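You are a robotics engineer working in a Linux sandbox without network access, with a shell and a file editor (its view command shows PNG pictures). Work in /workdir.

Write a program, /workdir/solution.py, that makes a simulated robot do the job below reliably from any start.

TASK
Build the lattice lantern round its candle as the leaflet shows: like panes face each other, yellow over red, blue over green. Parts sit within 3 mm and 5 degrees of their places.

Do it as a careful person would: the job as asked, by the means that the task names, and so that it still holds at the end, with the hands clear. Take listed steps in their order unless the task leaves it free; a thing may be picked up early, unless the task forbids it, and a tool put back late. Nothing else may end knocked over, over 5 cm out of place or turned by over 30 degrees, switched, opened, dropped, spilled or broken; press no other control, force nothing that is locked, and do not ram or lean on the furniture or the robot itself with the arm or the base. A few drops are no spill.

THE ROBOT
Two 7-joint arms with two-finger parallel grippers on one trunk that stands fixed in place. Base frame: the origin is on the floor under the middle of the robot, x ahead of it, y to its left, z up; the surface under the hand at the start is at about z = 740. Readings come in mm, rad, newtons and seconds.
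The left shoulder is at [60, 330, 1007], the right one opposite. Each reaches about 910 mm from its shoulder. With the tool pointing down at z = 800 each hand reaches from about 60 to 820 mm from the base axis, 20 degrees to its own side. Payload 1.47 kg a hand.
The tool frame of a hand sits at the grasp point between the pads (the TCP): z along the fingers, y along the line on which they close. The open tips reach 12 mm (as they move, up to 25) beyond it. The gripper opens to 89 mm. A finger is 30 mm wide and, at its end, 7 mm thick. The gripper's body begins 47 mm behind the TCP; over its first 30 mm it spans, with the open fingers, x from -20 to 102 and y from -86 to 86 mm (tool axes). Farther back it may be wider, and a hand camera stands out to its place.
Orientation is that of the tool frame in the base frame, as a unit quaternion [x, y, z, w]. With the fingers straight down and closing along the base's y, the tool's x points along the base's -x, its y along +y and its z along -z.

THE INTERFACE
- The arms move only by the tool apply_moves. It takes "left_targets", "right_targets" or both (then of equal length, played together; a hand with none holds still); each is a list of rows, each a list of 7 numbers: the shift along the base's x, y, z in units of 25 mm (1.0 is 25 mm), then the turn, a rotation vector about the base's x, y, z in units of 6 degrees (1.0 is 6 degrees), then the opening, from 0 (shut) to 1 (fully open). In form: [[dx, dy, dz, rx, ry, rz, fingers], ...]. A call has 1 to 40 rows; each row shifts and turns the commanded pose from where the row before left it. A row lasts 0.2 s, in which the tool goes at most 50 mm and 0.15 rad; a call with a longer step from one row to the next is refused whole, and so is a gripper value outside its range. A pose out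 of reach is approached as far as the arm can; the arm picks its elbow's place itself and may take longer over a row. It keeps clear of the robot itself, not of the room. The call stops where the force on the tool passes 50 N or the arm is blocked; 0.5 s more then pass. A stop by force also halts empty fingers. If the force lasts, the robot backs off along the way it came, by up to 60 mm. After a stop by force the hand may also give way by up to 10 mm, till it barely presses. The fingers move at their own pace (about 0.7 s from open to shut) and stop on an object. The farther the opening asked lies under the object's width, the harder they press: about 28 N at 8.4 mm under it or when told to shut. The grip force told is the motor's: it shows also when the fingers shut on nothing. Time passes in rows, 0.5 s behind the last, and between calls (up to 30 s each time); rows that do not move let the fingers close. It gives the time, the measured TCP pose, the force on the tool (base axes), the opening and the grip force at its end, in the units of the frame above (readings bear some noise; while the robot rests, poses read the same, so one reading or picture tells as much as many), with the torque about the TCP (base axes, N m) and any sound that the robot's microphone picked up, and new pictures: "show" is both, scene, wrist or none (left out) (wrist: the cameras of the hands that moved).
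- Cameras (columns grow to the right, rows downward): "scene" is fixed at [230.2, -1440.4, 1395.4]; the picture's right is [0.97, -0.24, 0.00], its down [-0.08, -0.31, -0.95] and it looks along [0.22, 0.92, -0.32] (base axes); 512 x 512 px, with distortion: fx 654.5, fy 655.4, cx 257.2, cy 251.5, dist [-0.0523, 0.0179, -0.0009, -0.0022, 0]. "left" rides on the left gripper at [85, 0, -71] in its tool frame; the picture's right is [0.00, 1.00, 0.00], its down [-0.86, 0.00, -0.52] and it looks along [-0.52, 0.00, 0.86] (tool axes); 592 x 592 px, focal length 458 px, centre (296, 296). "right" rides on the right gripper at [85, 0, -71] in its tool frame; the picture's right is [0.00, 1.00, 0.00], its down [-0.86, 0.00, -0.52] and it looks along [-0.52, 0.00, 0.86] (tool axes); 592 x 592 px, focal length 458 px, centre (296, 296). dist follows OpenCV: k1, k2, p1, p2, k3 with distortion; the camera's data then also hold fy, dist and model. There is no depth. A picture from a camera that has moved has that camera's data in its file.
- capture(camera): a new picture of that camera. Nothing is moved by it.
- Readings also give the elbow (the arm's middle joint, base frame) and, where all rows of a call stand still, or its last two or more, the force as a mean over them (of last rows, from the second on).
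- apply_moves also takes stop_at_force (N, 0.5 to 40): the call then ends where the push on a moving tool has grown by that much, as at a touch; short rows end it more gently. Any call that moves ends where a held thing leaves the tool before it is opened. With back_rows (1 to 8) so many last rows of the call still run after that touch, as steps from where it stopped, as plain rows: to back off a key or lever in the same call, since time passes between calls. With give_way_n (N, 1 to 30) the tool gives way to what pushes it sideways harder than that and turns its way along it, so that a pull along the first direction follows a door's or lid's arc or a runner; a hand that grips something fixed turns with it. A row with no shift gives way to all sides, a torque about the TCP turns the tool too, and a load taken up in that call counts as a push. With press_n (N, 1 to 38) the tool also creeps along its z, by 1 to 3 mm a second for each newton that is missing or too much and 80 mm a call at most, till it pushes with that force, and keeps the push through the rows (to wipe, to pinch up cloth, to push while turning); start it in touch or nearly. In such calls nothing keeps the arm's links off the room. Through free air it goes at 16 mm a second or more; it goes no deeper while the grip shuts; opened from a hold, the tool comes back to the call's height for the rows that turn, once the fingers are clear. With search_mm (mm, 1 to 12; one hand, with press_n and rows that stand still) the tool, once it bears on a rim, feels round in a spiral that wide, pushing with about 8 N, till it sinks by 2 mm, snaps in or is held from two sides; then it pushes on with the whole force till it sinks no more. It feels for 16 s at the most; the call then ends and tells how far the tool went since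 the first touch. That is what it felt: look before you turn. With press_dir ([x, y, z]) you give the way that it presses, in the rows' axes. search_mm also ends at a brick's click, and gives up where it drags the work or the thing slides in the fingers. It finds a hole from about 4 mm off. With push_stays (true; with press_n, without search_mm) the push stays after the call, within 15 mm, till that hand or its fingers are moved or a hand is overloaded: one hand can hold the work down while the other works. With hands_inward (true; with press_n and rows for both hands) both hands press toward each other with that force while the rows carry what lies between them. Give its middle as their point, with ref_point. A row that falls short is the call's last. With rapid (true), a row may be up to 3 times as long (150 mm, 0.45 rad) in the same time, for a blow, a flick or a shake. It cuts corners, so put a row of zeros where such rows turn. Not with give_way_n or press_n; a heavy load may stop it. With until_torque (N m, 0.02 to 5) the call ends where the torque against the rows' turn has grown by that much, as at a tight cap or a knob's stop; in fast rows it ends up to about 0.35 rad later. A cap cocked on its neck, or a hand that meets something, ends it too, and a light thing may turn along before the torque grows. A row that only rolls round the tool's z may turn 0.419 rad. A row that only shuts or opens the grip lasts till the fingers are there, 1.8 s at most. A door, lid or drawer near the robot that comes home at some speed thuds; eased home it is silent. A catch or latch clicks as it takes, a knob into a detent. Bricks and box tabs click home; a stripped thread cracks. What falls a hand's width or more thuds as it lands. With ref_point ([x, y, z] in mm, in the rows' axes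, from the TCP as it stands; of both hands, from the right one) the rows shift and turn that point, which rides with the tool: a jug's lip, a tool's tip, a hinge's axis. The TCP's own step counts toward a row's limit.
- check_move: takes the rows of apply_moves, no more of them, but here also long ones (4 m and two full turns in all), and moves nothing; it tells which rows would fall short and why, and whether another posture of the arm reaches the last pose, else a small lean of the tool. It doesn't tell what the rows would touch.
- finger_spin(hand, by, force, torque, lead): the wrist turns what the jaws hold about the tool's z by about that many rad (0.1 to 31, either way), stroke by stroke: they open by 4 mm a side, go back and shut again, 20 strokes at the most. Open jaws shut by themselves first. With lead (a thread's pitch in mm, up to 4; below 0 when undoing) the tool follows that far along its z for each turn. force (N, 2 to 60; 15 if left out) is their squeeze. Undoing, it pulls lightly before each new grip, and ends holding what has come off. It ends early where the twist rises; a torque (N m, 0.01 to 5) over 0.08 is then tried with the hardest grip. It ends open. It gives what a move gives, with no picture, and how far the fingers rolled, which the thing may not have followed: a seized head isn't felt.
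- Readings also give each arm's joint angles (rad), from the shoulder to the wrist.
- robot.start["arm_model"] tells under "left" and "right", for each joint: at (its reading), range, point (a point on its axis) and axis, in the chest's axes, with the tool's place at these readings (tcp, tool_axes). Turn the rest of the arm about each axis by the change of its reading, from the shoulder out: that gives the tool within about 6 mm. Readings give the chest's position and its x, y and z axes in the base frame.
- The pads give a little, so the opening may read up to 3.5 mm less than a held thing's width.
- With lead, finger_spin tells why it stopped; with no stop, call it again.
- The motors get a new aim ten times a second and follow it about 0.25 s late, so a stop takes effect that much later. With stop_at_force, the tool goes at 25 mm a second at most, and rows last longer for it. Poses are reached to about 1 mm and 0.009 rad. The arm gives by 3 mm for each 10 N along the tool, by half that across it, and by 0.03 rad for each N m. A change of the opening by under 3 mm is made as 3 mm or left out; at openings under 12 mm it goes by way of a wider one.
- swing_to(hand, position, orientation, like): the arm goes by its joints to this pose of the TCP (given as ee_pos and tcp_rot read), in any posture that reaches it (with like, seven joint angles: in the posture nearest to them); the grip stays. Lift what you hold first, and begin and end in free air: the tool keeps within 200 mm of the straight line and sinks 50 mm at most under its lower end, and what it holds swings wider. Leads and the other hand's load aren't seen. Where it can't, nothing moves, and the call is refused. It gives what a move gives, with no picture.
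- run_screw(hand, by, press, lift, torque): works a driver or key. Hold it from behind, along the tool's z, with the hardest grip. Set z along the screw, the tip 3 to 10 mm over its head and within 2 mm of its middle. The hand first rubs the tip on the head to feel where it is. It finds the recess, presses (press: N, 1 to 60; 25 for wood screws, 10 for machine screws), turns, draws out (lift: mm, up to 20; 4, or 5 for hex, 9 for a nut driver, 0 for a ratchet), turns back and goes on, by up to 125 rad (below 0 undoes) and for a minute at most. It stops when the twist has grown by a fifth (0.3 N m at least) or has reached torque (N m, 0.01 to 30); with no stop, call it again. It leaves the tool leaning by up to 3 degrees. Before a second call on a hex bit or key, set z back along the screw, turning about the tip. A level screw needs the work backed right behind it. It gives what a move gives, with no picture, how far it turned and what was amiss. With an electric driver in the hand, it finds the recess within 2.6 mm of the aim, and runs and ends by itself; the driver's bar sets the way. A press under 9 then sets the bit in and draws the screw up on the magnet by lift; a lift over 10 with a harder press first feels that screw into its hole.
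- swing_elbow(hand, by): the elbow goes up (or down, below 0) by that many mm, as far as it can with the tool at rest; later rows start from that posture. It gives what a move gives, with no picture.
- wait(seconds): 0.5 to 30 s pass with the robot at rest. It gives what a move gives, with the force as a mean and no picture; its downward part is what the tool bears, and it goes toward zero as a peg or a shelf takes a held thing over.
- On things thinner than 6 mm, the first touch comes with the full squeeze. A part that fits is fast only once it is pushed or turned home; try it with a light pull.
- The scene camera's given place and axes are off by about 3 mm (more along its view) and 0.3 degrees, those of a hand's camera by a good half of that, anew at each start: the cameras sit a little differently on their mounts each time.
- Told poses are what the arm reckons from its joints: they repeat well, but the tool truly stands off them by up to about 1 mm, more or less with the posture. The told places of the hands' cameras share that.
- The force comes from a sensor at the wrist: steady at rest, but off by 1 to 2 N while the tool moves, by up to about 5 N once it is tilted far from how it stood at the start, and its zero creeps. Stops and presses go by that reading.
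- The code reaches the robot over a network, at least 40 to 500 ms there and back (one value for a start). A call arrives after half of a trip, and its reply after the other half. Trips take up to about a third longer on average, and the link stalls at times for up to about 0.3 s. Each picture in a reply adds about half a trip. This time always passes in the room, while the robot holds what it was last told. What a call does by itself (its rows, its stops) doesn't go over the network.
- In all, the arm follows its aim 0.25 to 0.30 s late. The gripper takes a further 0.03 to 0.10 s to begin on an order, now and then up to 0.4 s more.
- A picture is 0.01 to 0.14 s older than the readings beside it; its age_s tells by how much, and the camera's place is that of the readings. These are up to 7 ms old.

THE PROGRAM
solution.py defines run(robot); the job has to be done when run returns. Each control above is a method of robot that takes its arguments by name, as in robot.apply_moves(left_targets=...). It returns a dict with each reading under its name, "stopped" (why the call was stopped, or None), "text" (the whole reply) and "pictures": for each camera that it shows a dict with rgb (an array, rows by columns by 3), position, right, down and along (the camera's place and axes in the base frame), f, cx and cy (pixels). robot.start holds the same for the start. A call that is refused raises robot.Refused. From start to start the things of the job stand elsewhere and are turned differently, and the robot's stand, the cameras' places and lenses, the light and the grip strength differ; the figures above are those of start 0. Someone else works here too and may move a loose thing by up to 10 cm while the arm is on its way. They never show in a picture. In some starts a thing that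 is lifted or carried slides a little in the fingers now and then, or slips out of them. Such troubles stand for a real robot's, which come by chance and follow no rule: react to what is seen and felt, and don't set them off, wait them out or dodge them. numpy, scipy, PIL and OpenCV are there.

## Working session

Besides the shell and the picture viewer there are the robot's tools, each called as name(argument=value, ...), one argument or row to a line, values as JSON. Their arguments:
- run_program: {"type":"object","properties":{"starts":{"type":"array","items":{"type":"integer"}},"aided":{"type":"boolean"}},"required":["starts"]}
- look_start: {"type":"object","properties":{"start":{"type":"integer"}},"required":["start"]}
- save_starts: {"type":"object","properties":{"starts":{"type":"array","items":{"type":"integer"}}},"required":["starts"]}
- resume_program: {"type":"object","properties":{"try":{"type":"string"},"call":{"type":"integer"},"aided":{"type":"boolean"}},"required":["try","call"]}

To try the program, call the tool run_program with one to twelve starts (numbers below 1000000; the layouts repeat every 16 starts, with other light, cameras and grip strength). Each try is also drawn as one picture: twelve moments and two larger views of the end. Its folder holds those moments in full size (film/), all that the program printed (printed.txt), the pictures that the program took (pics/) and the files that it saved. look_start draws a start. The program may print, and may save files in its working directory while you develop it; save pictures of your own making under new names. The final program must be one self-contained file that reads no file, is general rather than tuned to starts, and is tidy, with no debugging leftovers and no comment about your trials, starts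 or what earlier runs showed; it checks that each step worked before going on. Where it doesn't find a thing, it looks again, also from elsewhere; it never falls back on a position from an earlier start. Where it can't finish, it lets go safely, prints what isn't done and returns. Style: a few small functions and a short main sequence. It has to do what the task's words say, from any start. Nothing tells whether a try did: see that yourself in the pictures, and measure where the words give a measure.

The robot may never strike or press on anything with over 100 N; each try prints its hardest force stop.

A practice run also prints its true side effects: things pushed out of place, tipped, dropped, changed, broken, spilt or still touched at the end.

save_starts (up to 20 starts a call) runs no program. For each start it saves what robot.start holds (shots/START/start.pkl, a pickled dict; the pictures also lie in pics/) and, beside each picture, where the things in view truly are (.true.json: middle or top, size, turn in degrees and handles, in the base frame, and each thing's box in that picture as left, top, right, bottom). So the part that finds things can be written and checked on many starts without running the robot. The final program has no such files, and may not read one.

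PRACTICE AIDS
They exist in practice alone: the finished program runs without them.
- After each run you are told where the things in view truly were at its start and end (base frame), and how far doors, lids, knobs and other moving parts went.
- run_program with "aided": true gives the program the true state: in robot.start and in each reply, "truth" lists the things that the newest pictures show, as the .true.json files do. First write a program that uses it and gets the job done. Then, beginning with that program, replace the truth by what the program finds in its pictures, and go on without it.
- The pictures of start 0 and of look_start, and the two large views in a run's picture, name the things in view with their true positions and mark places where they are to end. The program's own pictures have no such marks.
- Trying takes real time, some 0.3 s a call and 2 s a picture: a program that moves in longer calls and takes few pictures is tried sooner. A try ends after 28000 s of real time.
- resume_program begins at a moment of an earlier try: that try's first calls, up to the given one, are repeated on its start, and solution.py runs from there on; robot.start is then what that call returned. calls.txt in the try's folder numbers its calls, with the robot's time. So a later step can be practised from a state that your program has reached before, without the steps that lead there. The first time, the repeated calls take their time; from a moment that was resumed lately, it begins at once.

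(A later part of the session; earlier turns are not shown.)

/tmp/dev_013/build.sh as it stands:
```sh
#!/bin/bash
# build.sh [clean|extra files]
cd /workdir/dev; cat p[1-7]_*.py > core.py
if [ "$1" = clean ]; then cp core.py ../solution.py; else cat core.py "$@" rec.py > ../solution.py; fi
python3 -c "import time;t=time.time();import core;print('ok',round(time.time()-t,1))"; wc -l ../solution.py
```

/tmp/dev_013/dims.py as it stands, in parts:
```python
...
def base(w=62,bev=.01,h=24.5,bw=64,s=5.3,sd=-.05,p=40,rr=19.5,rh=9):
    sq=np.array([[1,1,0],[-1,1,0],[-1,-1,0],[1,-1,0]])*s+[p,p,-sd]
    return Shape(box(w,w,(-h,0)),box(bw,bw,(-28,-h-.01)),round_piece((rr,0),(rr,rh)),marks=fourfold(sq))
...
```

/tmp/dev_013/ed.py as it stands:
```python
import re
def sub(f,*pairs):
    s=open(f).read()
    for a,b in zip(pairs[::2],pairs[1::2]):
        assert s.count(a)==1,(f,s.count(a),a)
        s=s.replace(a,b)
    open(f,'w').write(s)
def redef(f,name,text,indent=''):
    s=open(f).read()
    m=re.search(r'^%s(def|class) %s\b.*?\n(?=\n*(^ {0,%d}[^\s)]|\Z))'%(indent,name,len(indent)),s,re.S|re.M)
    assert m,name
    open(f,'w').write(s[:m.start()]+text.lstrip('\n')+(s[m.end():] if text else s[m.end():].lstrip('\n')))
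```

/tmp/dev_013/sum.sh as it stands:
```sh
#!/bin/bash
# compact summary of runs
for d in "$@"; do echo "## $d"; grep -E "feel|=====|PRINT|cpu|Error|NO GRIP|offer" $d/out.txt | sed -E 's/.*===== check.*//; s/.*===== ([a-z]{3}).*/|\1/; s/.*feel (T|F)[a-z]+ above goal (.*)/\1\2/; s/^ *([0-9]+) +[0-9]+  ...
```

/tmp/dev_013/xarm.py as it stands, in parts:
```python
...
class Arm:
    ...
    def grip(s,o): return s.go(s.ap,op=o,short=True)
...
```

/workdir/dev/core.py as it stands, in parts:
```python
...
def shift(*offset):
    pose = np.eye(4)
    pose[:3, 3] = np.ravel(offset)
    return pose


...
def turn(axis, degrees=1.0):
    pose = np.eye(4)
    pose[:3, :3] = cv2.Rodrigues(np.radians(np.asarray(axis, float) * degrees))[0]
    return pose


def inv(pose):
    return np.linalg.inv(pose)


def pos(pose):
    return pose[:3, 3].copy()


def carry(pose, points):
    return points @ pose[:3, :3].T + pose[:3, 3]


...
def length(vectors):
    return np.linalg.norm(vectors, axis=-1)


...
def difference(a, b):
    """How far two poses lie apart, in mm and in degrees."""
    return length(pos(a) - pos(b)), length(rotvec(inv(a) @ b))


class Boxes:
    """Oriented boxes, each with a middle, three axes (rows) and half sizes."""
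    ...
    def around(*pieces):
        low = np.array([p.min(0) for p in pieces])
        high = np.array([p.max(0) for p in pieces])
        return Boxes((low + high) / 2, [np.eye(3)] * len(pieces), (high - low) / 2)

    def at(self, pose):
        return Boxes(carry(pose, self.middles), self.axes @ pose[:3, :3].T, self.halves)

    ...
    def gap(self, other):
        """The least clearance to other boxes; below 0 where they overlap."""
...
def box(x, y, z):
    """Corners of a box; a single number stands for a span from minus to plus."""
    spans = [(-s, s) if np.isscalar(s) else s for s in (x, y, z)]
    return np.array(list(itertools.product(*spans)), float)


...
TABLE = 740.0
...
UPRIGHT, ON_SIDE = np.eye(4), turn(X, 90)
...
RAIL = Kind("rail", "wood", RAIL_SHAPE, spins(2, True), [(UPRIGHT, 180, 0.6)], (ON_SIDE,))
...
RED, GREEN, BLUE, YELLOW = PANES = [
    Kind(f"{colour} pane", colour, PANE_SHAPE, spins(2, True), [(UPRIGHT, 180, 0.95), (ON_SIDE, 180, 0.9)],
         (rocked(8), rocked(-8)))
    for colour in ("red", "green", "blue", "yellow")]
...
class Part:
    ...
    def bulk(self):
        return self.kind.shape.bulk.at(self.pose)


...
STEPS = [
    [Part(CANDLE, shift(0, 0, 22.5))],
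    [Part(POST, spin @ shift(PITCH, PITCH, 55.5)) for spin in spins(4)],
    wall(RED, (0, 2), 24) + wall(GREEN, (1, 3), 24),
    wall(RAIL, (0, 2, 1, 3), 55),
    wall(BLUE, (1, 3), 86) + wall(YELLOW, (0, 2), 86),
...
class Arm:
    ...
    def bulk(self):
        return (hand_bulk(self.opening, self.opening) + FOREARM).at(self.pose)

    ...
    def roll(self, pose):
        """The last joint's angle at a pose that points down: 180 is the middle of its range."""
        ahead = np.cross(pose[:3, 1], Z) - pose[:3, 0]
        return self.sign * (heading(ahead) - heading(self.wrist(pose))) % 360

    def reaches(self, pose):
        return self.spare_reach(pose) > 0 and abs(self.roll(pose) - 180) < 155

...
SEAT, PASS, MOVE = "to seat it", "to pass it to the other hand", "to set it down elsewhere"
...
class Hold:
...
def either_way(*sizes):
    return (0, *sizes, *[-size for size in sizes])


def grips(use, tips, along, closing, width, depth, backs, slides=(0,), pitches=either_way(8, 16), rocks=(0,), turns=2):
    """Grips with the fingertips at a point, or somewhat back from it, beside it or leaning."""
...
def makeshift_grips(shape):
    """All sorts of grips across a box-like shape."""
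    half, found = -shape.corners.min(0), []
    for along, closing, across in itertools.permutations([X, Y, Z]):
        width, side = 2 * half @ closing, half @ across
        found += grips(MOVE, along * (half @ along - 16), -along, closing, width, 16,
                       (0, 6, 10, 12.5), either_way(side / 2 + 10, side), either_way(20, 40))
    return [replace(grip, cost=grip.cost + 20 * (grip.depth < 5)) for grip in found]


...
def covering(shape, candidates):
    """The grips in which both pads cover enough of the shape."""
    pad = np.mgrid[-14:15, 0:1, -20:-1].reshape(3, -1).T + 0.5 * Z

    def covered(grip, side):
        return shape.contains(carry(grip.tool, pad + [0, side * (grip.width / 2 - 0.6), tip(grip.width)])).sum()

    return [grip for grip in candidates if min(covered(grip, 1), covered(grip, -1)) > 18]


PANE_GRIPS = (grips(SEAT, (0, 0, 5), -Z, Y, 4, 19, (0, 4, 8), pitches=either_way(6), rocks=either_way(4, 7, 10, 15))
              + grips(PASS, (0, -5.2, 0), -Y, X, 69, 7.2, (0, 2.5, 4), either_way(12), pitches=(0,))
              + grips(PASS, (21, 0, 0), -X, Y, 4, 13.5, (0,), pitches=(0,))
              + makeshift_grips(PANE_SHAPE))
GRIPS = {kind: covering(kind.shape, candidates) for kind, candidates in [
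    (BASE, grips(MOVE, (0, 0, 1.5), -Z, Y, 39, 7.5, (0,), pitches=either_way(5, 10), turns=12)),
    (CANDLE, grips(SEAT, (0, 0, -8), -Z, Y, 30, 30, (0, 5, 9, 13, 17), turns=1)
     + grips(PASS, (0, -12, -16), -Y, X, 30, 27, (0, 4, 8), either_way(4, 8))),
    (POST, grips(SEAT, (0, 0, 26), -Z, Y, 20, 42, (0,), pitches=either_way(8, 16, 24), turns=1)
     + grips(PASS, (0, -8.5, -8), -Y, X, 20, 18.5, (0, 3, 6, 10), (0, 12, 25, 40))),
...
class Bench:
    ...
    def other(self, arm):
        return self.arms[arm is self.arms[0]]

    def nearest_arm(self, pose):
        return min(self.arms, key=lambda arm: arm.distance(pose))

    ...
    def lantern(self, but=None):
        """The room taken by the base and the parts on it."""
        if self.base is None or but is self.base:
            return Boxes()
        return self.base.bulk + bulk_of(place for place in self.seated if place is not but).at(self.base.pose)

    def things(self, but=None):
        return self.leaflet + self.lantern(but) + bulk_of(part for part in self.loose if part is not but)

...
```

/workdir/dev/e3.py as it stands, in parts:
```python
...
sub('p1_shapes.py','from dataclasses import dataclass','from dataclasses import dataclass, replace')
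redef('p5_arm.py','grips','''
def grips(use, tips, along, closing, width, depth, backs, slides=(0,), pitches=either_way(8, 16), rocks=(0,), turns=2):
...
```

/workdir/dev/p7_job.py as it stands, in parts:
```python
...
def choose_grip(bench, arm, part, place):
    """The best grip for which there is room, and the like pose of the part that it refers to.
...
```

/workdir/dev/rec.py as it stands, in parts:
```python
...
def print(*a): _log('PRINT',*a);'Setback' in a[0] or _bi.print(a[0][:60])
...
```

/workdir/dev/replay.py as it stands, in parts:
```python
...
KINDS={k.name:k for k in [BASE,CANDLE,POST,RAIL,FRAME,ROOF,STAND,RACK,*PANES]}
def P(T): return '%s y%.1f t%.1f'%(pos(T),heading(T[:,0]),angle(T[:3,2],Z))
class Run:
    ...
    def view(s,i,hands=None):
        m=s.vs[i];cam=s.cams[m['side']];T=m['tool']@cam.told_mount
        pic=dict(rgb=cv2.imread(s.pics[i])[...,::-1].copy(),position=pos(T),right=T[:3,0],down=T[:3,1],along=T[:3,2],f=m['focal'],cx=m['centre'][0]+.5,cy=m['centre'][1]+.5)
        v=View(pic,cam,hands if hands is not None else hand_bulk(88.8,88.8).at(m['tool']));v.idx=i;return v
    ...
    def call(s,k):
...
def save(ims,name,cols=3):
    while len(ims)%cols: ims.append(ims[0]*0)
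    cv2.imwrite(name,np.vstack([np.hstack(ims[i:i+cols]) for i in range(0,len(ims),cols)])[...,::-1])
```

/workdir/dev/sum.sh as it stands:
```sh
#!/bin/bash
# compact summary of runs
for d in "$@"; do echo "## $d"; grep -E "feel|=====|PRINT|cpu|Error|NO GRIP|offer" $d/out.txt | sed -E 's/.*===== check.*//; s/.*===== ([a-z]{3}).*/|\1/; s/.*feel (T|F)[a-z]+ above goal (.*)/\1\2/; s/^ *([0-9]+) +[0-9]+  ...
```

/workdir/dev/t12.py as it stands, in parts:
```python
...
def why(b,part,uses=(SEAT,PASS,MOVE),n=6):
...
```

```bash
cd /workdir; W=700 bash dev/sum.sh runs/017_*; grep -H "use set " runs/017_*/out.txt | grep -v "op 3[6-9]" | sed -E 's#runs/##; s#/out.txt.##' | cut -c1-140
```

```text
## runs/017_start32
|can HO |pos <183 post is not in its place.> |pos |pos |pos |pos |red |red |gre |gre F-8.0 |rai |rai <571 INJ 93.> |rai |rai <664 INJ 138.> |rai |rai HO |blu |blu |yel |yel |top |roo <1034 The lantern is built.> n1035 t1595 cpu153 

## runs/017_start33
F0.0 T7.9 |can <117 INJ 90.> |can |pos <222 INJ 70.> |pos |pos |pos |pos <378 INJ 41.> |pos T4.8 |red |red <517 INJ 76.> |red |gre <608 INJ 42.> |gre |gre |rai <743 INJ 52.> |rai |rai |rai |rai <900 INJ 103.> |rai HO |blu |blu |yel |yel |top <1168 INJ 134.> |top |roo <1298 The lantern is built.> n1299 t1983 cpu171 

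## runs/017_start34
F0.0 T7.7 |can <119 INJ 34.> |can HO |pos |pos |pos |pos <350 INJ 115.> |pos NG NG NG T8.2 NG NG NG <452 there is no room to take the post.> |pos NG NG <509 there is no room to take the post.> |pos NG NG <566 there is no room to take the post.> |pos NG <623 post notthere.> if _S['fails']>=5: raise RuntimeError('dev abort') RuntimeError: dev abort n624 t1104 cpu181 

## runs/017_start35
F0.0 T7.8 |can |pos |pos <196 INJ 79.> |pos |pos <288 INJ 120.> |pos |pos |red |red |gre |gre |rai NG |rai |rai |rai HO |blu |blu <787 INJ 84.> |blu |yel |yel |top |roo <1031 The lantern is built.> n1032 t1588 cpu152 

## runs/017_start36
|can HO |pos T9.7 |pos T9.6 |pos |pos <306 post is not in its place.> |pos HO |red |red <469 INJ 57.> |red |gre |gre <591 right 8 (right hand): the > |gre |rai NG <695 INJ 102.> |rai |rai |rai |rai <830 no rail is to be seen.> |rai NG NG T10.3 |blu <971 INJ 107.> |blu |blu |yel |yel <1124 INJ 143.> |yel |top |roo <1271 INJ 85.> |roo <1326 roof has moved.> |roo <1411 The lantern is built.> n1412 t2290 cpu200 

## runs/017_start37
|can |pos |pos |pos <191 INJ 103.> |pos |pos <283 INJ 92.> |pos T4.2 |red <390 INJ 100.> |red |red |gre |gre <552 INJ 80.> |gre <592 no green pane is to be seen.> |gre <630 no green pane is to be seen.> |gre NG NG T8.2 NG NG NG <712 there is no room to take the green pane.> |gre <768 green pane notthere.> if _S['fails']>=5: raise RuntimeError('dev abort') RuntimeError: dev abort n769 t1356 cpu201 

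## runs/017_start38
F0.0 T8.2 |can HO <142 candle notthere.> T32.7 |can HO |pos |pos |pos |pos |red |red <455 INJ 85.> |red |gre |gre |rai NG <621 INJ 54.> |rai NG HO |rai NG |rai NG |rai NG NG <815 INJ 130.> |rai NG NG T8.9 |blu |blu <988 INJ 88.> |blu <1047 right 7 (right hand): the > |blu T3.3 |yel |yel |top |roo <1259 INJ 141.> |roo <1343 The lantern is built.> n1344 t2113 cpu186 

## runs/017_start40
F0.0 T7.4 |can |pos |pos |pos |pos |red |red |gre |gre |rai |rai <480 INJ 101.> |rai |rai |rai <583 no rail is to be seen.> |rai <642 rail notthere.> |rai NG <699 rail notthere.> |rai <756 rail notthere.> |rai <813 rail notthere.> if _S['fails']>=5: raise RuntimeError('dev abort') RuntimeError: dev abort n814 t1255 cpu152 

## runs/017_start41
F0.0 T7.8 |can HO |pos |pos <223 INJ 125.> |pos |pos |pos |red <401 INJ 82.> |red |red |gre |gre |rai |rai HO |rai |rai HO |blu <804 INJ 98.> |blu |blu |yel <927 INJ 56.> |yel |yel |top <1061 INJ 108.> |top |roo <1166 INJ 50.> |roo <1251 The lantern is built.> n1252 t1892 cpu152 

## runs/017_start43
F0.0 T8.2 |can <117 INJ 51.> |can |pos |pos |pos |pos |red |red |gre <452 green pane is not in its place.> |gre NG |gre NG NG NG <550 INJ 108.> |gre NG NG NG T7.1 NG NG NG T7.8 NG NG NG <669 there is no room to take the green pane.> |gre NG NG NG <716 there is no room to take the green pane.> |gre NG NG NG <763 there is no room to take the green pane.> |gre NG NG NG <810 there is no room to take the green pane.> if _S['fails']>=5: raise RuntimeError('dev abort') RuntimeError: dev abort n811 t1256 cpu157 

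## runs/017_start45
|can <83 INJ 34.> |can HO |pos |pos |pos |pos <320 INJ 115.> |pos |red |red |gre |gre <545 green pane is not in its place.> |gre HO |rai <673 INJ 116.> |rai |rai |rai <793 rail has moved.> |rai |rai <886 INJ 94.> |rai |blu |blu |yel |yel |top |roo <1197 The lantern is built.> n1198 t1809 cpu152 

## runs/017_start46
|can |pos <127 INJ 118.> |pos |pos <228 INJ 133.> |pos |pos |pos |red |red |gre |gre |rai NG |rai NG <560 rail has moved.> |rai NG |rai NG <653 INJ 136.> |rai NG |rai NG NG T8.4 |blu <826 INJ 122.> |blu |blu |yel |yel |top <1021 INJ 47.> |top |roo <1150 The lantern is built.> n1151 t1779 cpu190 

017_start36 897  1500  grasped left op 68.0 cost 12 depth 11.0 use set  lean 0 roll 218
017_start37 694  1211  grasped right op 68.9 cost 0 depth 16.0 use set  lean 0 roll 194
017_start38 812  1332  grasped left op 68.8 cost 43 depth 10.0 use set  lean 0 roll 257
017_start38 883  1438  grasped left op 68.0 cost 18 depth 11.0 use set  lean 0 roll 265
017_start43 547   820  grasped right op 68.8 cost 0 depth 16.0 use set  lean 0 roll 201
017_start43 616   928  grasped right op 4.0 cost 0 depth 16.0 use set  lean 0 roll 111
017_start43 651   985  grasped right op 68.8 cost 0 depth 16.0 use set  lean 0 roll 200
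017_start46 752  1199  grasped left op 68.9 cost 43 depth 10.0 use set  lean 0 roll 292
```

```bash
cd /workdir/dev && cat lg.sh; bash lg.sh 017_start32 158 184 | cut -c1-190; echo; bash lg.sh 017_start36 278 307 | cut -c1-190; echo; bash lg.sh 017_start43 420 453 | cut -c1-190; echo; bash lg.sh 017_start45 512 546 | cut -c1-190; echo; bash lg.sh 017_start38 108 150 | cut -c1-190; grep -B6 -A3 "above goal -8.0" ../runs/017_start32/out.txt | cut -c1-170
```

```text
#!/bin/bash
# lg.sh run from to
awk -v a=$2 -v b=$3 '$1>=a && $1<=b' /workdir/runs/$1/out.txt | grep -v -E "${X:-parts #|lantern #}" | sed -E 's/\[0\.[0-9]+(, 0\.[0-9]+)*\]//; s/^ *([0-9]+) +[0-9]+/\1/; s/ +/ /g' | cut -c1-${W:-170}
161 ===== check
174 place #15 post [-0.6 -1.3 1. ] 0.1
174 AMISS 0.15
183 place #17 post [-0.4 -1.1 0.1] 0.0
183 AMISS 0.16
183 measure #18 post [595.1 67.8 838. ] y30.3 t0.0 d14.8 s0.18 
183 PRINT Setback: the post is not in its place.

278 weight 0.4 post
279 ! swing l [ 568.5 205.2 1042.9] F [-1.1 0.6 -0.6] op 0.0 ['heard: thud', 'stopped (left hand): the held thing left the tool; the commanded pose is now the measured on
279 swing l [ 535. 150.7 1042.3] [33.5 54.5 0.6] [0.28, 0.16, -0.04, 1.63, 0.0, 1.35, -0.53] [0.36, 0.1, 0.0, 1.71, 0.0, 1.34, -0.58]
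284 ===== check
297 place #43 post [-1.2 0.5 0.9] 0.1
297 AMISS 0.17
306 place #45 post [-0.9 0.8 0.4] 0.2
306 AMISS 0.17
306 measure #46 post [549.6 130.3 836.6] y-75.8 t0.0 d12.9 s0.18 
306 PRINT Setback: the post is not in its place.

422 grasped right op 4.0 cost 0 depth 19.0 use seat lean 0 roll 101
424 weight 0.4 green pane
425 ! swing r [582.6 -79.7 976.7] F [-0.7 0.7 -0.7] op 0.0 ['heard: thud', 'stopped (right hand): the held thing left the tool; the commanded pose is now the measured one
425 swing r [547.9 -2. 977.4] [ 34.7 -77.7 -0.7] [0.45, 0.37, -0.01, 1.53, 0.0, 1.24, 0.42] [0.59, 0.4, 0.0, 1.49, 0.0, 1.26, 1.1]
430 ===== check
443 place #60 green pane [-0.1 -0.2 0.5] 0.0
443 AMISS 0.17
452 place #62 green pane [-0.3 -0.5 0.5] 0.2
452 AMISS 0.2
452 measure #63 green pane [565.8 -15. 824.5] y143.8 t7.8 d32.6 s0.07 
452 PRINT Setback: the green pane is not in its place.

512 last look #67 [ 644.4 -228.4 774. ] y-89.5 t0.0 s0.62 ERR [ 0.4 0.6 -0. ] -0 tilt0
515 grasped right op 3.9 cost 0 depth 19.0 use seat lean 0 roll 99
517 weight 0.6 green pane
518 ! swing r [535. -40.5 977.7] F [-0.8 1.1 -0.2] op 0.0 ['heard: thud', 'stopped (right hand): the held thing left the tool; the commanded pose is now the measured one'
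518 swing r [516.2 -21.1 977.5] [ 18.8 -19.4 0.2] [0.55, 0.29, 0.0, 1.64, -0.0, 1.21, -1.55] [0.6, 0.26, 0.0, 1.68, 0.0, 1.2, -1.58]
523 ===== check
536 place #69 green pane [-0.5 -0.3 -0.1] 0.1
536 AMISS 0.19
545 place #71 green pane [-0.5 -0.3 -0.2] 0.0
545 AMISS 0.2
545 measure #72 green pane [500.2 -2.4 907.3] y-57.4 t0.0 d114.8 s0.02 
545 PRINT Setback: the green pane is not in its place.

108 measure #5 candle [372. 374.2 756.9] y-0.3 t95.5 d0.7 s0.68 
108 wick 6
108 wick 88
113 last look #6 [371.9 373.3 756.9] y179.6 t84.5 s0.68 
116 grasped left op 30.0 cost 0 depth 27.0 use pass lean 7 roll 261
118 weight 1.1 candle
118 offer [450. 120. 930.] -2.5
133 measure #7 candle [446.9 93.7 919.2] y3.3 t18.7 d28.9 s0.35 
142 measure #8 candle [450. 98.8 914.3] y16.1 t0.0 d31.3 s0.33 
142 PRINT Setback: the candle is not where it was seen.
143 REFUSED swing_to {'position': [373.99, 358.19, 953.38], 'orientation': , 'like': [-0.14, -0.65, 0.0, 2.66, 0.0, 1.14, 1.42]} it found no way there; nothing moved
147 ! apply l [374.3 358.4 795.1] F [-0.2 -0.4 -0.4] op 29.5 []
147 feel True above goal 32.7
150 put down [371.9 373.3 756.9] y179.6 t84.5
 482   767  grasped right op 4.0 cost 0 depth 19.0 use seat lean 0 roll 103
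 484   771  weight 0.0 green pane
 487   773  held #70 [0.1 0.1 0.2] [ 0.1 -0.3  0. ] s0.68 ERR [ 1.5 -0.4  0.3] -0 tilt0
 487   773  lantern #71 True [0.1 0.1 0. ] [-0.   0.  -0.1] [0.59] ERR [1.3 0.2 0.5] 0 tilt0
 491   776  held #72 [0.  0.1 0. ] [ 0.  -0.1 -0.1] s0.72 ERR [1.7 0.  0.4] 0 tilt0
 491   776  lantern #73 True [-0.1  0.1  0. ] [-0.  0. -0.] [0.61] ERR [1.2 0.3 0.5] -0 tilt0
 493   786  feel False above goal -8.0
 495   790 ===== check
 509   806  lantern #74 True [-0.1 -0.1  0. ] [-0.   0.   0.1] [0.63] ERR [1.1 0.2 0.5] 0 tilt0
 509   806  place #75 red pane [-0.  -0.4 -0.2] 0.1
```

```bash
cd /workdir/dev && cat t12.py; cat t8.py; X="lantern #" W=330 bash lg.sh 017_start34 350 623 | grep -v "^[0-9]* ! " | head -50 | cut -c1-250
```

```text
from replay import *
def why(b,part,uses=(SEAT,PASS,MOVE),n=6):
    a=b.nearest_arm(part.pose);o=[]
    for l,g in itertools.product(part.kind.likenesses,GRIPS[part.kind]):
        tool=part.pose@l@g.rock@g.tool
        if tool[2,2]<-.68 and g.use in uses:
            h=hand_bulk(g.width,g.opening,1)
            gs=[min(h.at(backed_off(tool,z)).gap(B) for z in(0,35,90)) for B in(b.leaflet,b.lantern(),bulk_of(p for p in b.loose if p is not part),b.boards,Boxes.around(box((250, 1200), 900, (TABLE - 50, TABLE))))]
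            o.append((min(gs),g.use[3:7],g.width,round(g.depth,1),np.round(gs,1),round(a.spare_reach(tool)),round(a.roll(tool))))
    for x in sorted(o,key=lambda x:-x[0])[:n]: print('  ',*x[1:])
if __name__=='__main__':
  for d,n,name in(('014_start21',930,'green pane'),('014_start26',505,'red pane')):
    r=Run(d);k=[k for k,c in enumerate(r.calls) if c[0]=='measure' and c[1]>n and c[2][1][1]==name][0]
    b,(v,kind,starts,bl,res)=r.call(k);part=min(b.loose,key=lambda p:length(pos(p.pose)-pos(res)));part.pose=res
    print(d,P(res),b.leaflet.middles,b.leaflet.axes[0,1]);why(b,part,n=4)
from replay import *
import time
def G(c): return 'None' if not c else '%s w%d d%.1f c%.0f lean%.0f'%(c[0].use[3:7],c[0].width,c[0].depth,c[0].cost,angle((c[1]@c[0].rock@c[0].tool)[:3,2],-Z))
core.put_down=lambda b,a,s:print('    spot',P(s));Bench.travel=lambda *a:0
for d in sys.argv[1:]:
    r=Run(d);ks=[k for k,c in enumerate(r.calls) if c[0]=='parts'];b,(v,)=r.call(ks[1]);tb=find_table(v)
    b,(v,)=r.call(ks[-1]);b.table,b.bare=tb;old=dict(b.board_poses);t=time.time();b.find_parts(v)
    print(d,len(b.loose)+len(b.seated),'%.0fs'%(time.time()-t),[(pos(inv(old[K])@b.board_poses[K])[:2],'%.2f'%agreement(v,(K,b.board_poses[K],b.things()))) for K in old])
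    for p in b.loose:
        a=b.nearest_arm(p.pose);pl=[q for s in STEPS for q in s if q.kind is p.kind and q not in b.seated][0]
        ms=[c[2][4] for c in r.calls if c[0]=='measure' and c[2][1][1]==p.kind.name and length(pos(c[2][4])-pos(p.pose))<15 and c[1]>r.calls[ks[-1]][1]]
        if ms: print('  survey',P(p.pose),'close',P(ms[-1]));p.pose=in_rack(ms[-1],b.board_poses[RACK])
        t=time.time();c=choose_grip(b,a,p,pl)
        if not c or c[0].cost>20 or ms:
            m=choose_grip(b,a,p,None);print('  ',p.kind.name,P(p.pose),G(c),'|',G(m),'%.1fs'%(time.time()-t))
            if m and not c:
                a.hold=Hold(p.kind,m[0],inv(m[0].tool),m[1]@m[0].rock,0,False);L=b.loose;b.loose=[q for q in L if q is not p]
                try: put_away(b,a)
                except Setback as e: print('    ',e)
                a.hold=None;b.loose=L
350 PRINT Setback: INJECTED 115.
389 parts #38 15 base [600.2 -0.1 767.6] y85.0 t0.0 top(481,-215,757|0) roo(605,389,759|0) pos(751,195,819|22) blu(688,-323,774|0) blu(605,-216,774|0) yel(645,-215,774|0) yel(728,-322,774|0) gre(608,-326,774|0) gre(724,-212,774|0) red(685,-214,774|0)
389 ===== post [ 40. -40. 55.5]
389 NO GRIP post [751.1 195.2 818.9] y89.8 t22.0
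399 measure #39 post [751.4 195. 818.9] y90.0 t22.0 d0.3 s0.74 ERR [ 0.4 -0. 0.9] 0 tilt22
408 measure #40 post [751.2 194.9 818.5] y90.2 t22.0 d0.5 s0.74 ERR [ 0.2 -0.1 0.5] 0 tilt22
408 NO GRIP post [751.2 194.9 818.5] y90.2 t22.0
408 NO GRIP post [751.2 194.9 818.5] y90.2 t22.0
417 measure #41 rail [647.9 199.7 757.2] y84.0 t0.0 d0.4 s0.79 ERR [-0.1 -0.3 0.2] -0 tilt0
422 last look #42 [648.2 200.3 757.2] y83.9 t0.0 s0.74 ERR [0.2 0.3 0.2] -0 tilt0
425 grasped left op 12.1 cost 0 depth 12.7 use seat lean 0 roll 96
427 weight 0.2 rail
430 feel True above goal 8.2
433 put down [500. 80. 747.] y83.9 t0.0
433 NO GRIP post [751.2 194.9 818.5] y90.2 t22.0
443 measure #43 post [751.5 194.8 819. ] y90.2 t22.2 d0.6 s0.74 ERR [ 0.5 -0.2 1. ] 0 tilt22
452 measure #44 post [751.4 194.8 818.5] y90.3 t22.1 d0.2 s0.75 ERR [ 0.4 -0.2 0.5] 0 tilt22
452 NO GRIP post [751.4 194.8 818.5] y90.3 t22.1
452 NO GRIP post [751.4 194.8 818.5] y90.3 t22.1
452 PRINT Setback: there is no room to take the post.
490 parts #45 15 base [600.2 -0.3 767.6] y85.0 t0.0 top(481,-215,757|0) roo(605,389,759|0) pos(754,193,807|11) blu(605,-217,774|0) blu(688,-324,774|0) yel(645,-215,774|0) yel(728,-322,774|0) gre(608,-326,774|0) gre(725,-212,774|0) red(648,-325,774|0)
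490 ===== post [ 40. -40. 55.5]
500 measure #46 post [751.6 195.1 818.7] y-0.3 t22.0 d12.1 s0.74 ERR [0.6 0.1 0.7] -0 tilt22
509 measure #47 post [751.6 195. 818.7] y-0.1 t22.0 d12.0 s0.74 ERR [ 0.6 -0. 0.7] -0 tilt22
509 NO GRIP post [751.6 195. 818.7] y-0.1 t22.0
509 NO GRIP post [751.6 195. 818.7] y-0.1 t22.0
509 PRINT Setback: there is no room to take the post.
547 parts #48 15 base [600. -0.1 767.6] y85.1 t0.0 top(481,-215,757|0) roo(605,389,759|0) pos(752,193,818|13) blu(604,-216,774|0) blu(688,-324,774|0) yel(644,-215,774|0) yel(728,-322,774|0) gre(724,-212,774|0) gre(608,-326,774|0) red(684,-214,774|0) 
547 ===== post [ 40. -40. 55.5]
557 measure #49 post [751.6 194.9 818.9] y90.2 t22.2 d1.5 s0.74 ERR [ 0.6 -0.1 0.9] 0 tilt22
566 measure #50 post [751.4 194.8 818.6] y90.3 t22.2 d1.4 s0.74 ERR [ 0.4 -0.2 0.6] 0 tilt22
566 NO GRIP post [751.4 194.8 818.6] y90.3 t22.2
566 NO GRIP post [751.4 194.8 818.6] y90.3 t22.2
566 PRINT Setback: there is no room to take the post.
604 parts #51 15 base [600.2 -0. 767.6] y85.1 t0.0 top(481,-215,757|0) roo(605,389,759|0) pos(811,295,760|79) blu(605,-216,774|0) blu(688,-324,774|0) yel(644,-215,774|0) yel(729,-322,774|0) gre(725,-212,774|0) gre(608,-326,774|0) red(648,-325,774|0) 
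604 ===== post [ 40. -40. 55.5]
604 NO GRIP post [811. 294.7 759.6] y145.4 t79.2
614 measure #52 post [796.8 292.3 773.2] y160.9 t60.6 d19.8 s-0.02 
623 measure #53 post [750.4 297.4 728.2] y-7.2 t87.9 d68.4 s0.05 
623 PRINT Setback: the post is not where it was seen.
```

```bash
cd /workdir/dev && cat > t23.py <<'E'
from replay import *
ims=[]
for d,pt in [('017_start34',(751,195,818)),('017_start37',(674,-86,742)),('017_start43',(584,-83,742))]:
    r=Run(d);pt=np.array(pt,float);c=[]
    for i in range(len(r.vs)-45,len(r.vs)):
        m=r.vs[i];T=m['tool']@r.cams[m['side']].told_mount;q=carry(inv(T),pt)
        c.append((q[2]+1.5*length(q[:2]),i))
    c.sort();seen=[]
    for _,i in c:
        if all(difference(r.vs[i]['tool'],r.vs[j]['tool'])[1]>60 for j in seen): seen.append(i)
    ims+=[cv2.resize(r.view(i).rgb,(420,420),interpolation=cv2.INTER_AREA) for i in seen[:3]]
save(ims,'o.png')
E
python3 t23.py
```

```text
(no output)
```

View /workdir/dev/o.png

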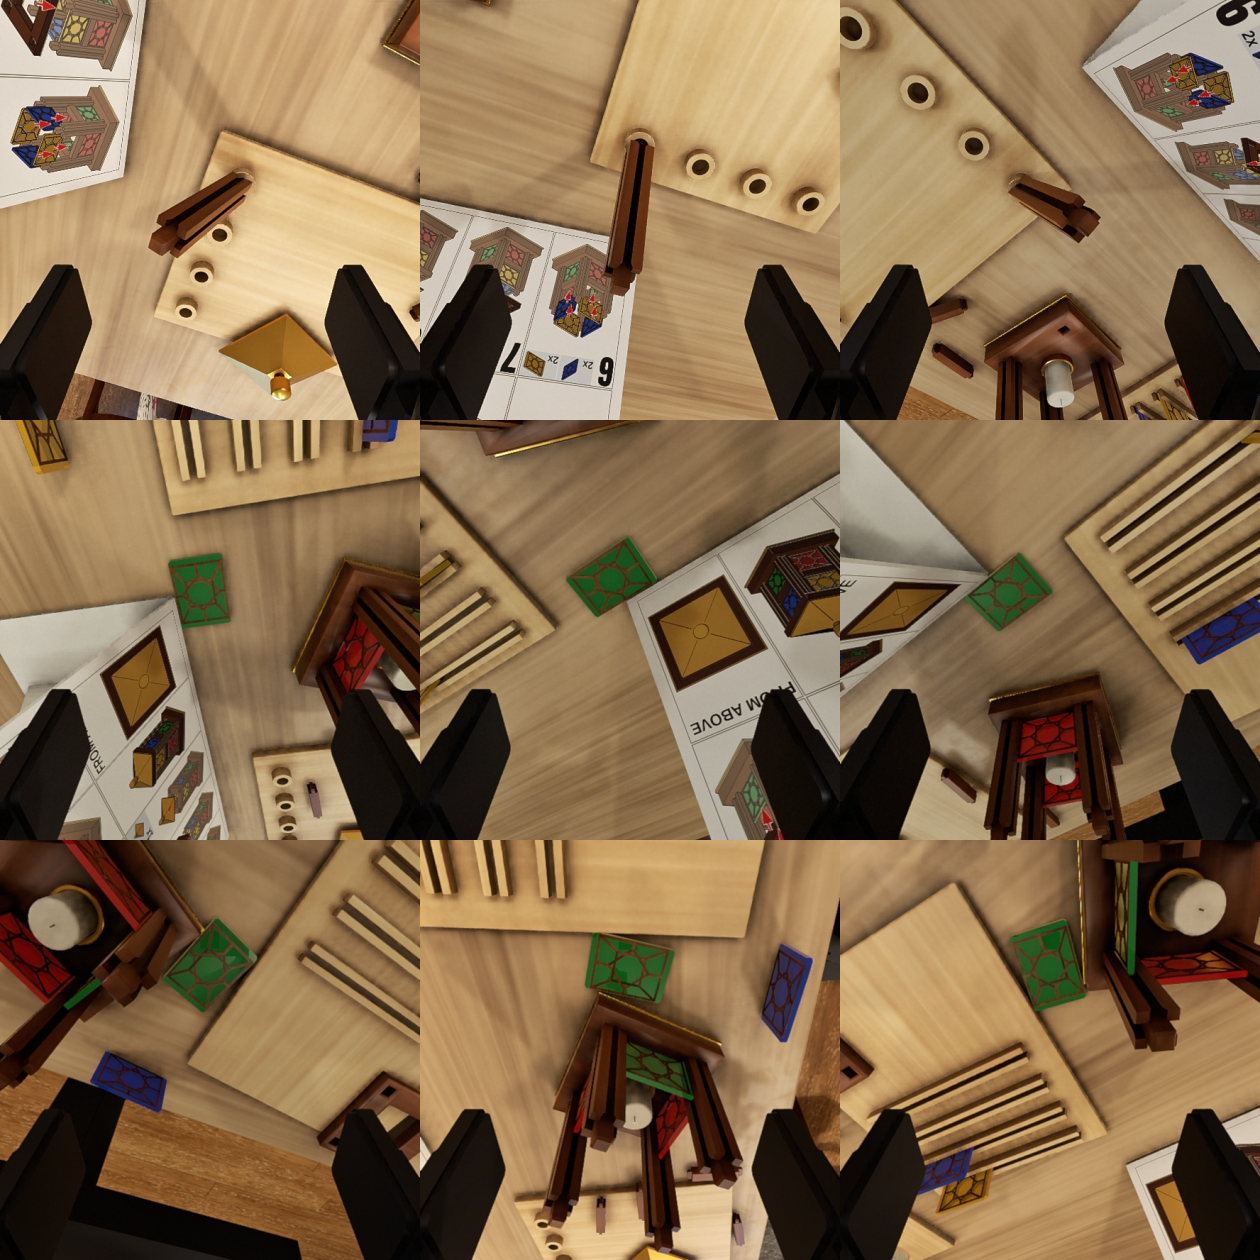

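```bash
cd /workdir/dev && cat > t24.py <<'E'
from t12 import *
for d,k in(('017_start34',50),('017_start43',None),('017_start37',None)):
    r=Run(d)
    if d[-2:]=='37':
        b,_=r.call([k for k,c in enumerate(r.calls) if c[0]=='parts'][-1]);part=Part(GREEN,shift(674,-86,742)@turn(Z,88)@ON_SIDE);b.loose=[p for p in b.loose if p.kind is not GREEN]+[part]
    else:
        k=k or [k for k,c in enumerate(r.calls) if c[0]=='measure' and c[2][1][1]=='green pane'][-1]
        b,(v,kind,starts,bl,res)=r.call(k);part=min(b.loose,key=lambda p:length(pos(p.pose)-pos(res)));part.pose=res
    print(d,k,P(part.pose),b.leaflet.middles,b.leaflet.axes[0,1]);why(b,part,n=8)
E
python3 t24.py; X="lantern #" W=400 bash lg.sh 017_start37 552 769 | grep -v "^[0-9]* ! " | sed -E 's/base.*(yel[^ ]* yel[^ ]*)/\1/; s/rai.*//' | head -40
```

```text
017_start34 50 [751.4 194.8 818.6] y90.3 t22.2 [[937.4  32.1 870.4]] [-0.1  1.   0. ]
   seat 20 42 [ 87.1 130.8 151.2  85.7 104.6] -36 11
   seat 20 42 [ 88.6 122.9 140.5  85.2 107.7] 2 11
   seat 20 42 [ 80.2 137.6 155.2  84.7 100.5] -73 10
   seat 20 42 [ 62.6 130.6 155.3  81.9  96.4] -110 10
   seat 20 42 [ 57.9 122.9 140.5  85.2 107.7] 2 191
   seat 20 42 [ 52.2 132.2 153.1  82.3  93.4] -130 102
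   seat 20 42 [ 52.2 154.6 153.1  82.3  93.4] -130 282
   seat 20 42 [ 51.7 138.5 152.9  82.3  93.4] -125 102
017_start43 87 [586.6 -84.3 742.5] y162.3 t90.0 [[931.1  59.  870.4]] [0. 1. 0.]
   set  69.0 6 [165.5  15.5  33.2   1.9  -1.8] 193 305
   set  69.0 6 [165.5  15.5  33.2   1.9  -1.8] 193 305
   set  69.0 6 [159.9   0.9  37.5  22.2  -1.8] 180 307
   set  69.0 6 [159.9   0.9  37.5  22.2  -1.8] 180 307
   set  69.0 6 [159.4  -1.1  37.9  24.1  -1.8] 178 307
   set  69.0 6 [159.4  -1.1  37.9  24.1  -1.8] 178 307
   set  69.0 10 [174.1   8.4  30.9  -2.9  -5.4] 227 118
   set  69.0 10 [174.1   8.4  30.9  -2.9  -5.4] 227 118
017_start37 None [674. -86. 742.] y88.0 t90.0 [[792.   84.3 870.4]] [0. 1. 0.]
   pass 69 3.2 [ 3.9  7.4 60.8 16.8  0.8] 69 24
   pass 69 3.2 [ 3.9  7.4 60.8 16.8  0.8] 69 24
   pass 69 4.7 [ 3.9  7.4 60.8 16.8 -0.7] 69 24
   pass 69 4.7 [ 3.9  7.4 60.8 16.8 -0.7] 69 24
   set  69.0 6 [13.9 -2.6 63.5 16.8 -2. ] 78 24
   set  69.0 3.5 [13.9 -2.6 63.5 16.8  0.5] 78 24
   set  69.0 6 [13.9 -2.6 63.5 16.8 -2. ] 78 24
   set  69.0 3.5 [13.9 -2.6 63.5 16.8  0.5] 78 24
552 PRINT Setback: INJECTED 80.
592 parts #70 10 yel(575,-220,774|0) yel(651,-332,774|0) 
592 ===== green pane [40. -0. 24.]
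592 PRINT Setback: no green pane is to be seen.
630 parts #71 10 yel(575,-219,774|0) yel(651,-332,774|0) 
630 ===== green pane [40. -0. 24.]
630 PRINT Setback: no green pane is to be seen.
668 parts #72 11 yel(575,-219,774|0) yel(651,-332,774|0) gre(662,-56,756|14) 
668 ===== green pane [40. -0. 24.]
677 measure #73 green pane [672.7 -85.4 742.8] y88.3 t90.0 d33.8 s0.67 ERR [-1.3 0.6 0.8] 0 tilt90
677 pane [672.7 -85.4 742.8] y88.3 t90.0 ERR [-1.3 0.6 0.8] 0 tilt90 rack [ 593.1 -275. 740. ] y-2.0 t0.0
677 NO GRIP green pane [672.7 -85.4 742.8] y88.3 t90.0
677 NO GRIP green pane [672.7 -85.4 742.8] y88.3 t90.0
686 measure #74 yellow pane [ 575.7 -219.3 773.9] y87.7 t0.0 d0.4 s0.72 ERR [-1.3 0.7 -0.1] -0 tilt0
686 pane [ 575.7 -219.3 774. ] y87.7 t0.0 ERR [-1.3 0.7 0. ] -0 tilt0 rack [ 593.6 -275.1 740. ] y-2.0 t0.0
691 last look #75 [ 575.9 -219.1 774. ] y87.9 t0.0 s0.75 ERR [-1.1 0.9 -0. ] -0 tilt0
694 grasped right op 68.9 cost 0 depth 16.0 use set lean 0 roll 194
696 weight 0.7 yellow pane
699 feel True above goal 8.2
702 put down [ 750. -240. 764.] y87.9 t0.0
702 NO GRIP green pane [672.7 -85.4 742.8] y88.3 t90.0
712 measure #76 green pane [672.6 -85.5 743.1] y88.2 t90.0 d0.4 s0.70 ERR [-1.4 0.5 1.1] 0 tilt90
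712 pane [672.6 -85.5 743.1] y88.2 t90.0 ERR [-1.4 0.5 1.1] 0 tilt90 rack [ 593.6 -275.1 740. ] y-2.0 t0.0
712 NO GRIP green pane [672.6 -85.5 743.1] y88.2 t90.0
712 NO GRIP green pane [672.6 -85.5 743.1] y88.2 t90.0
712 PRINT Setback: there is no room to take the green pane.
750 parts #77 11 yel(651,-332,774|0) yel(751,-240,763|0) gre(656,-122,759|14) 
750 ===== green pane [40. -0. 24.]
759 measure #78 green pane [ 660.7 -123.8 759.2] y91.8 t20.7 d5.1 s0.30 
768 measure #79 green pane [ 660.8 -123.7 760.5] y89.4 t24.1 d5.4 s0.27 
768 PRINT Setback: the green pane is not where it was seen.
769 Traceback (most recent call last):
769 cpu 201.494971478
```

```bash
cd /workdir/dev && cat > t25.py <<'E'
from replay import *
import time,collections
kind=KINDS[sys.argv[1]];N=int(sys.argv[2]);tot=collections.Counter();t0=time.time()
for d in ['016_start112','016_start117','016_start123','016_start116','016_start125']:
    r=Run(d);k=[k for k,c in enumerate(r.calls) if c[0]=='last' and c[2][1][1]==kind.name][-1];b,(v,_,p0,_)=r.call(k)
    b.loose=[p for p in b.loose if length(pos(p.pose)-pos(p0))>5];L=b.loose;rng=np.random.default_rng(1)
    pl=[q for st in STEPS for q in st if q.kind is kind and q not in b.seated][0];s='';n=0
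    while n<N:
        R=turn(Z,rng.uniform(0,360))@(ON_SIDE if kind is not RAIL or rng.random()<.6 else UPRIGHT)
        c=pos(p0)+rng.uniform(0,1)*(pos(b.base.pose)-pos(p0))+rng.normal(0,50,3);h=-carry(R,kind.shape.corners)[:,2].min()
        for g in (0.5,10.5):
            p=Part(kind,shift(*c[:2],TABLE+g+h)@R)
            if p.bulk.gap(b.things()+b.boards)>0 and (g<5 or Boxes.around(box(.1,.1,.1)).at(shift(*c[:2],TABLE+5)).gap(b.boards)<0): break
        else: continue
        n+=1;b.loose=L+[p];a=b.nearest_arm(p.pose)
        res='P' if choose_grip(b,a,p,pl) else 'o' if choose_grip(b,b.other(a),p,pl) else 'm' if choose_grip(b,a,p,None) else 'n' if choose_grip(b,b.other(a),p,None) else '-'
        if res=='-':
            b.loose=[p];res='c' if choose_grip(b,a,p,None) else '-'
            if res=='-': s+='(%.0f,%.0f,%.0f)'%(p.bulk.gap(b.lantern()),p.bulk.gap(b.boards),p.bulk.gap(b.leaflet))
        b.loose=L;s+=res;tot[res]+=1
    print(d,s,flush=True)
print(tot,time.time()-t0)
E
timeout 550 python3 t25.py "green pane" 14
```

```text
016_start112 (104,2,73)-P(174,30,38)-(4,8,151)-(28,6,130)-PmPmPPPmP
016_start117 mP(3,1,87)-mmPmPPnPP(9,18,66)-P
016_start123 (100,8,30)-mP(223,34,22)-(21,9,102)-PPPPPPPP(12,9,124)-
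016_start116 mmP(5,2,115)-PmPmPP(1,12,248)-PmP
016_start125 (4,4,372)-mPmPPPPPPmPPP
Counter({'P': 40, 'm': 16, '-': 13, 'n': 1}) 43.12922215461731
```

```bash
cd /workdir/dev && cat > e4.py <<'E'
from ed import *
sub('p5_arm.py','abs(self.roll(pose) - 180) < 155','abs(self.roll(pose) - 180) < 160',
'''              + grips(PASS, (0, -5.2, 0), -Y, X, 69, 7.2, (0, 2.5, 4), either_way(12), pitches=(0,))
''','''              + grips(PASS, (0, -5.2, 0), -Y, X, 69, 7.2, (0, 2.5, 4), either_way(12), either_way(5, 10))
''','either_way(side / 2 + 10, side), either_way(20, 40))','either_way(side / 2, side / 2 + 10, side + 5), either_way(8, 16, 25, 40))',
'covered(grip, -1)) > 18]','covered(grip, -1)) > min(18, 1.5 * grip.depth)]',
'''grips(SEAT, (0, 0, 26), -Z, Y, 20, 42, (0,), pitches=either_way(8, 16, 24), turns=1)''',
'''grips(SEAT, (0, 0, 26), -Z, Y, 20, 42, (0,), pitches=either_way(8, 16, 24, 32, 40), turns=1)''')
E
python3 e4.py; bash build.sh; python3 -c "
from core import *
print({k.name:len(v) for k,v in GRIPS.items()})"; timeout 500 python3 t25.py "green pane" 14
```

```text
ok 2.8
1716 ../solution.py
{'base': 60, 'candle': 173, 'post': 171, 'rail': 1883, 'top frame': 54, 'roof': 60, 'red pane': 2320, 'green pane': 2320, 'blue pane': 2320, 'yellow pane': 2320}
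016_start112 mPPmmPPPmPPPmP
016_start117 mPPmmPmPPmPPPP
016_start123 mmPPmPPPPPPPPc
016_start116 mmP(5,2,115)-PmPmPPPPPP
016_start125 mmPmPPPPPPPPPP
Counter({'P': 48, 'm': 20, 'c': 1, '-': 1}) 86.7711091041565
```

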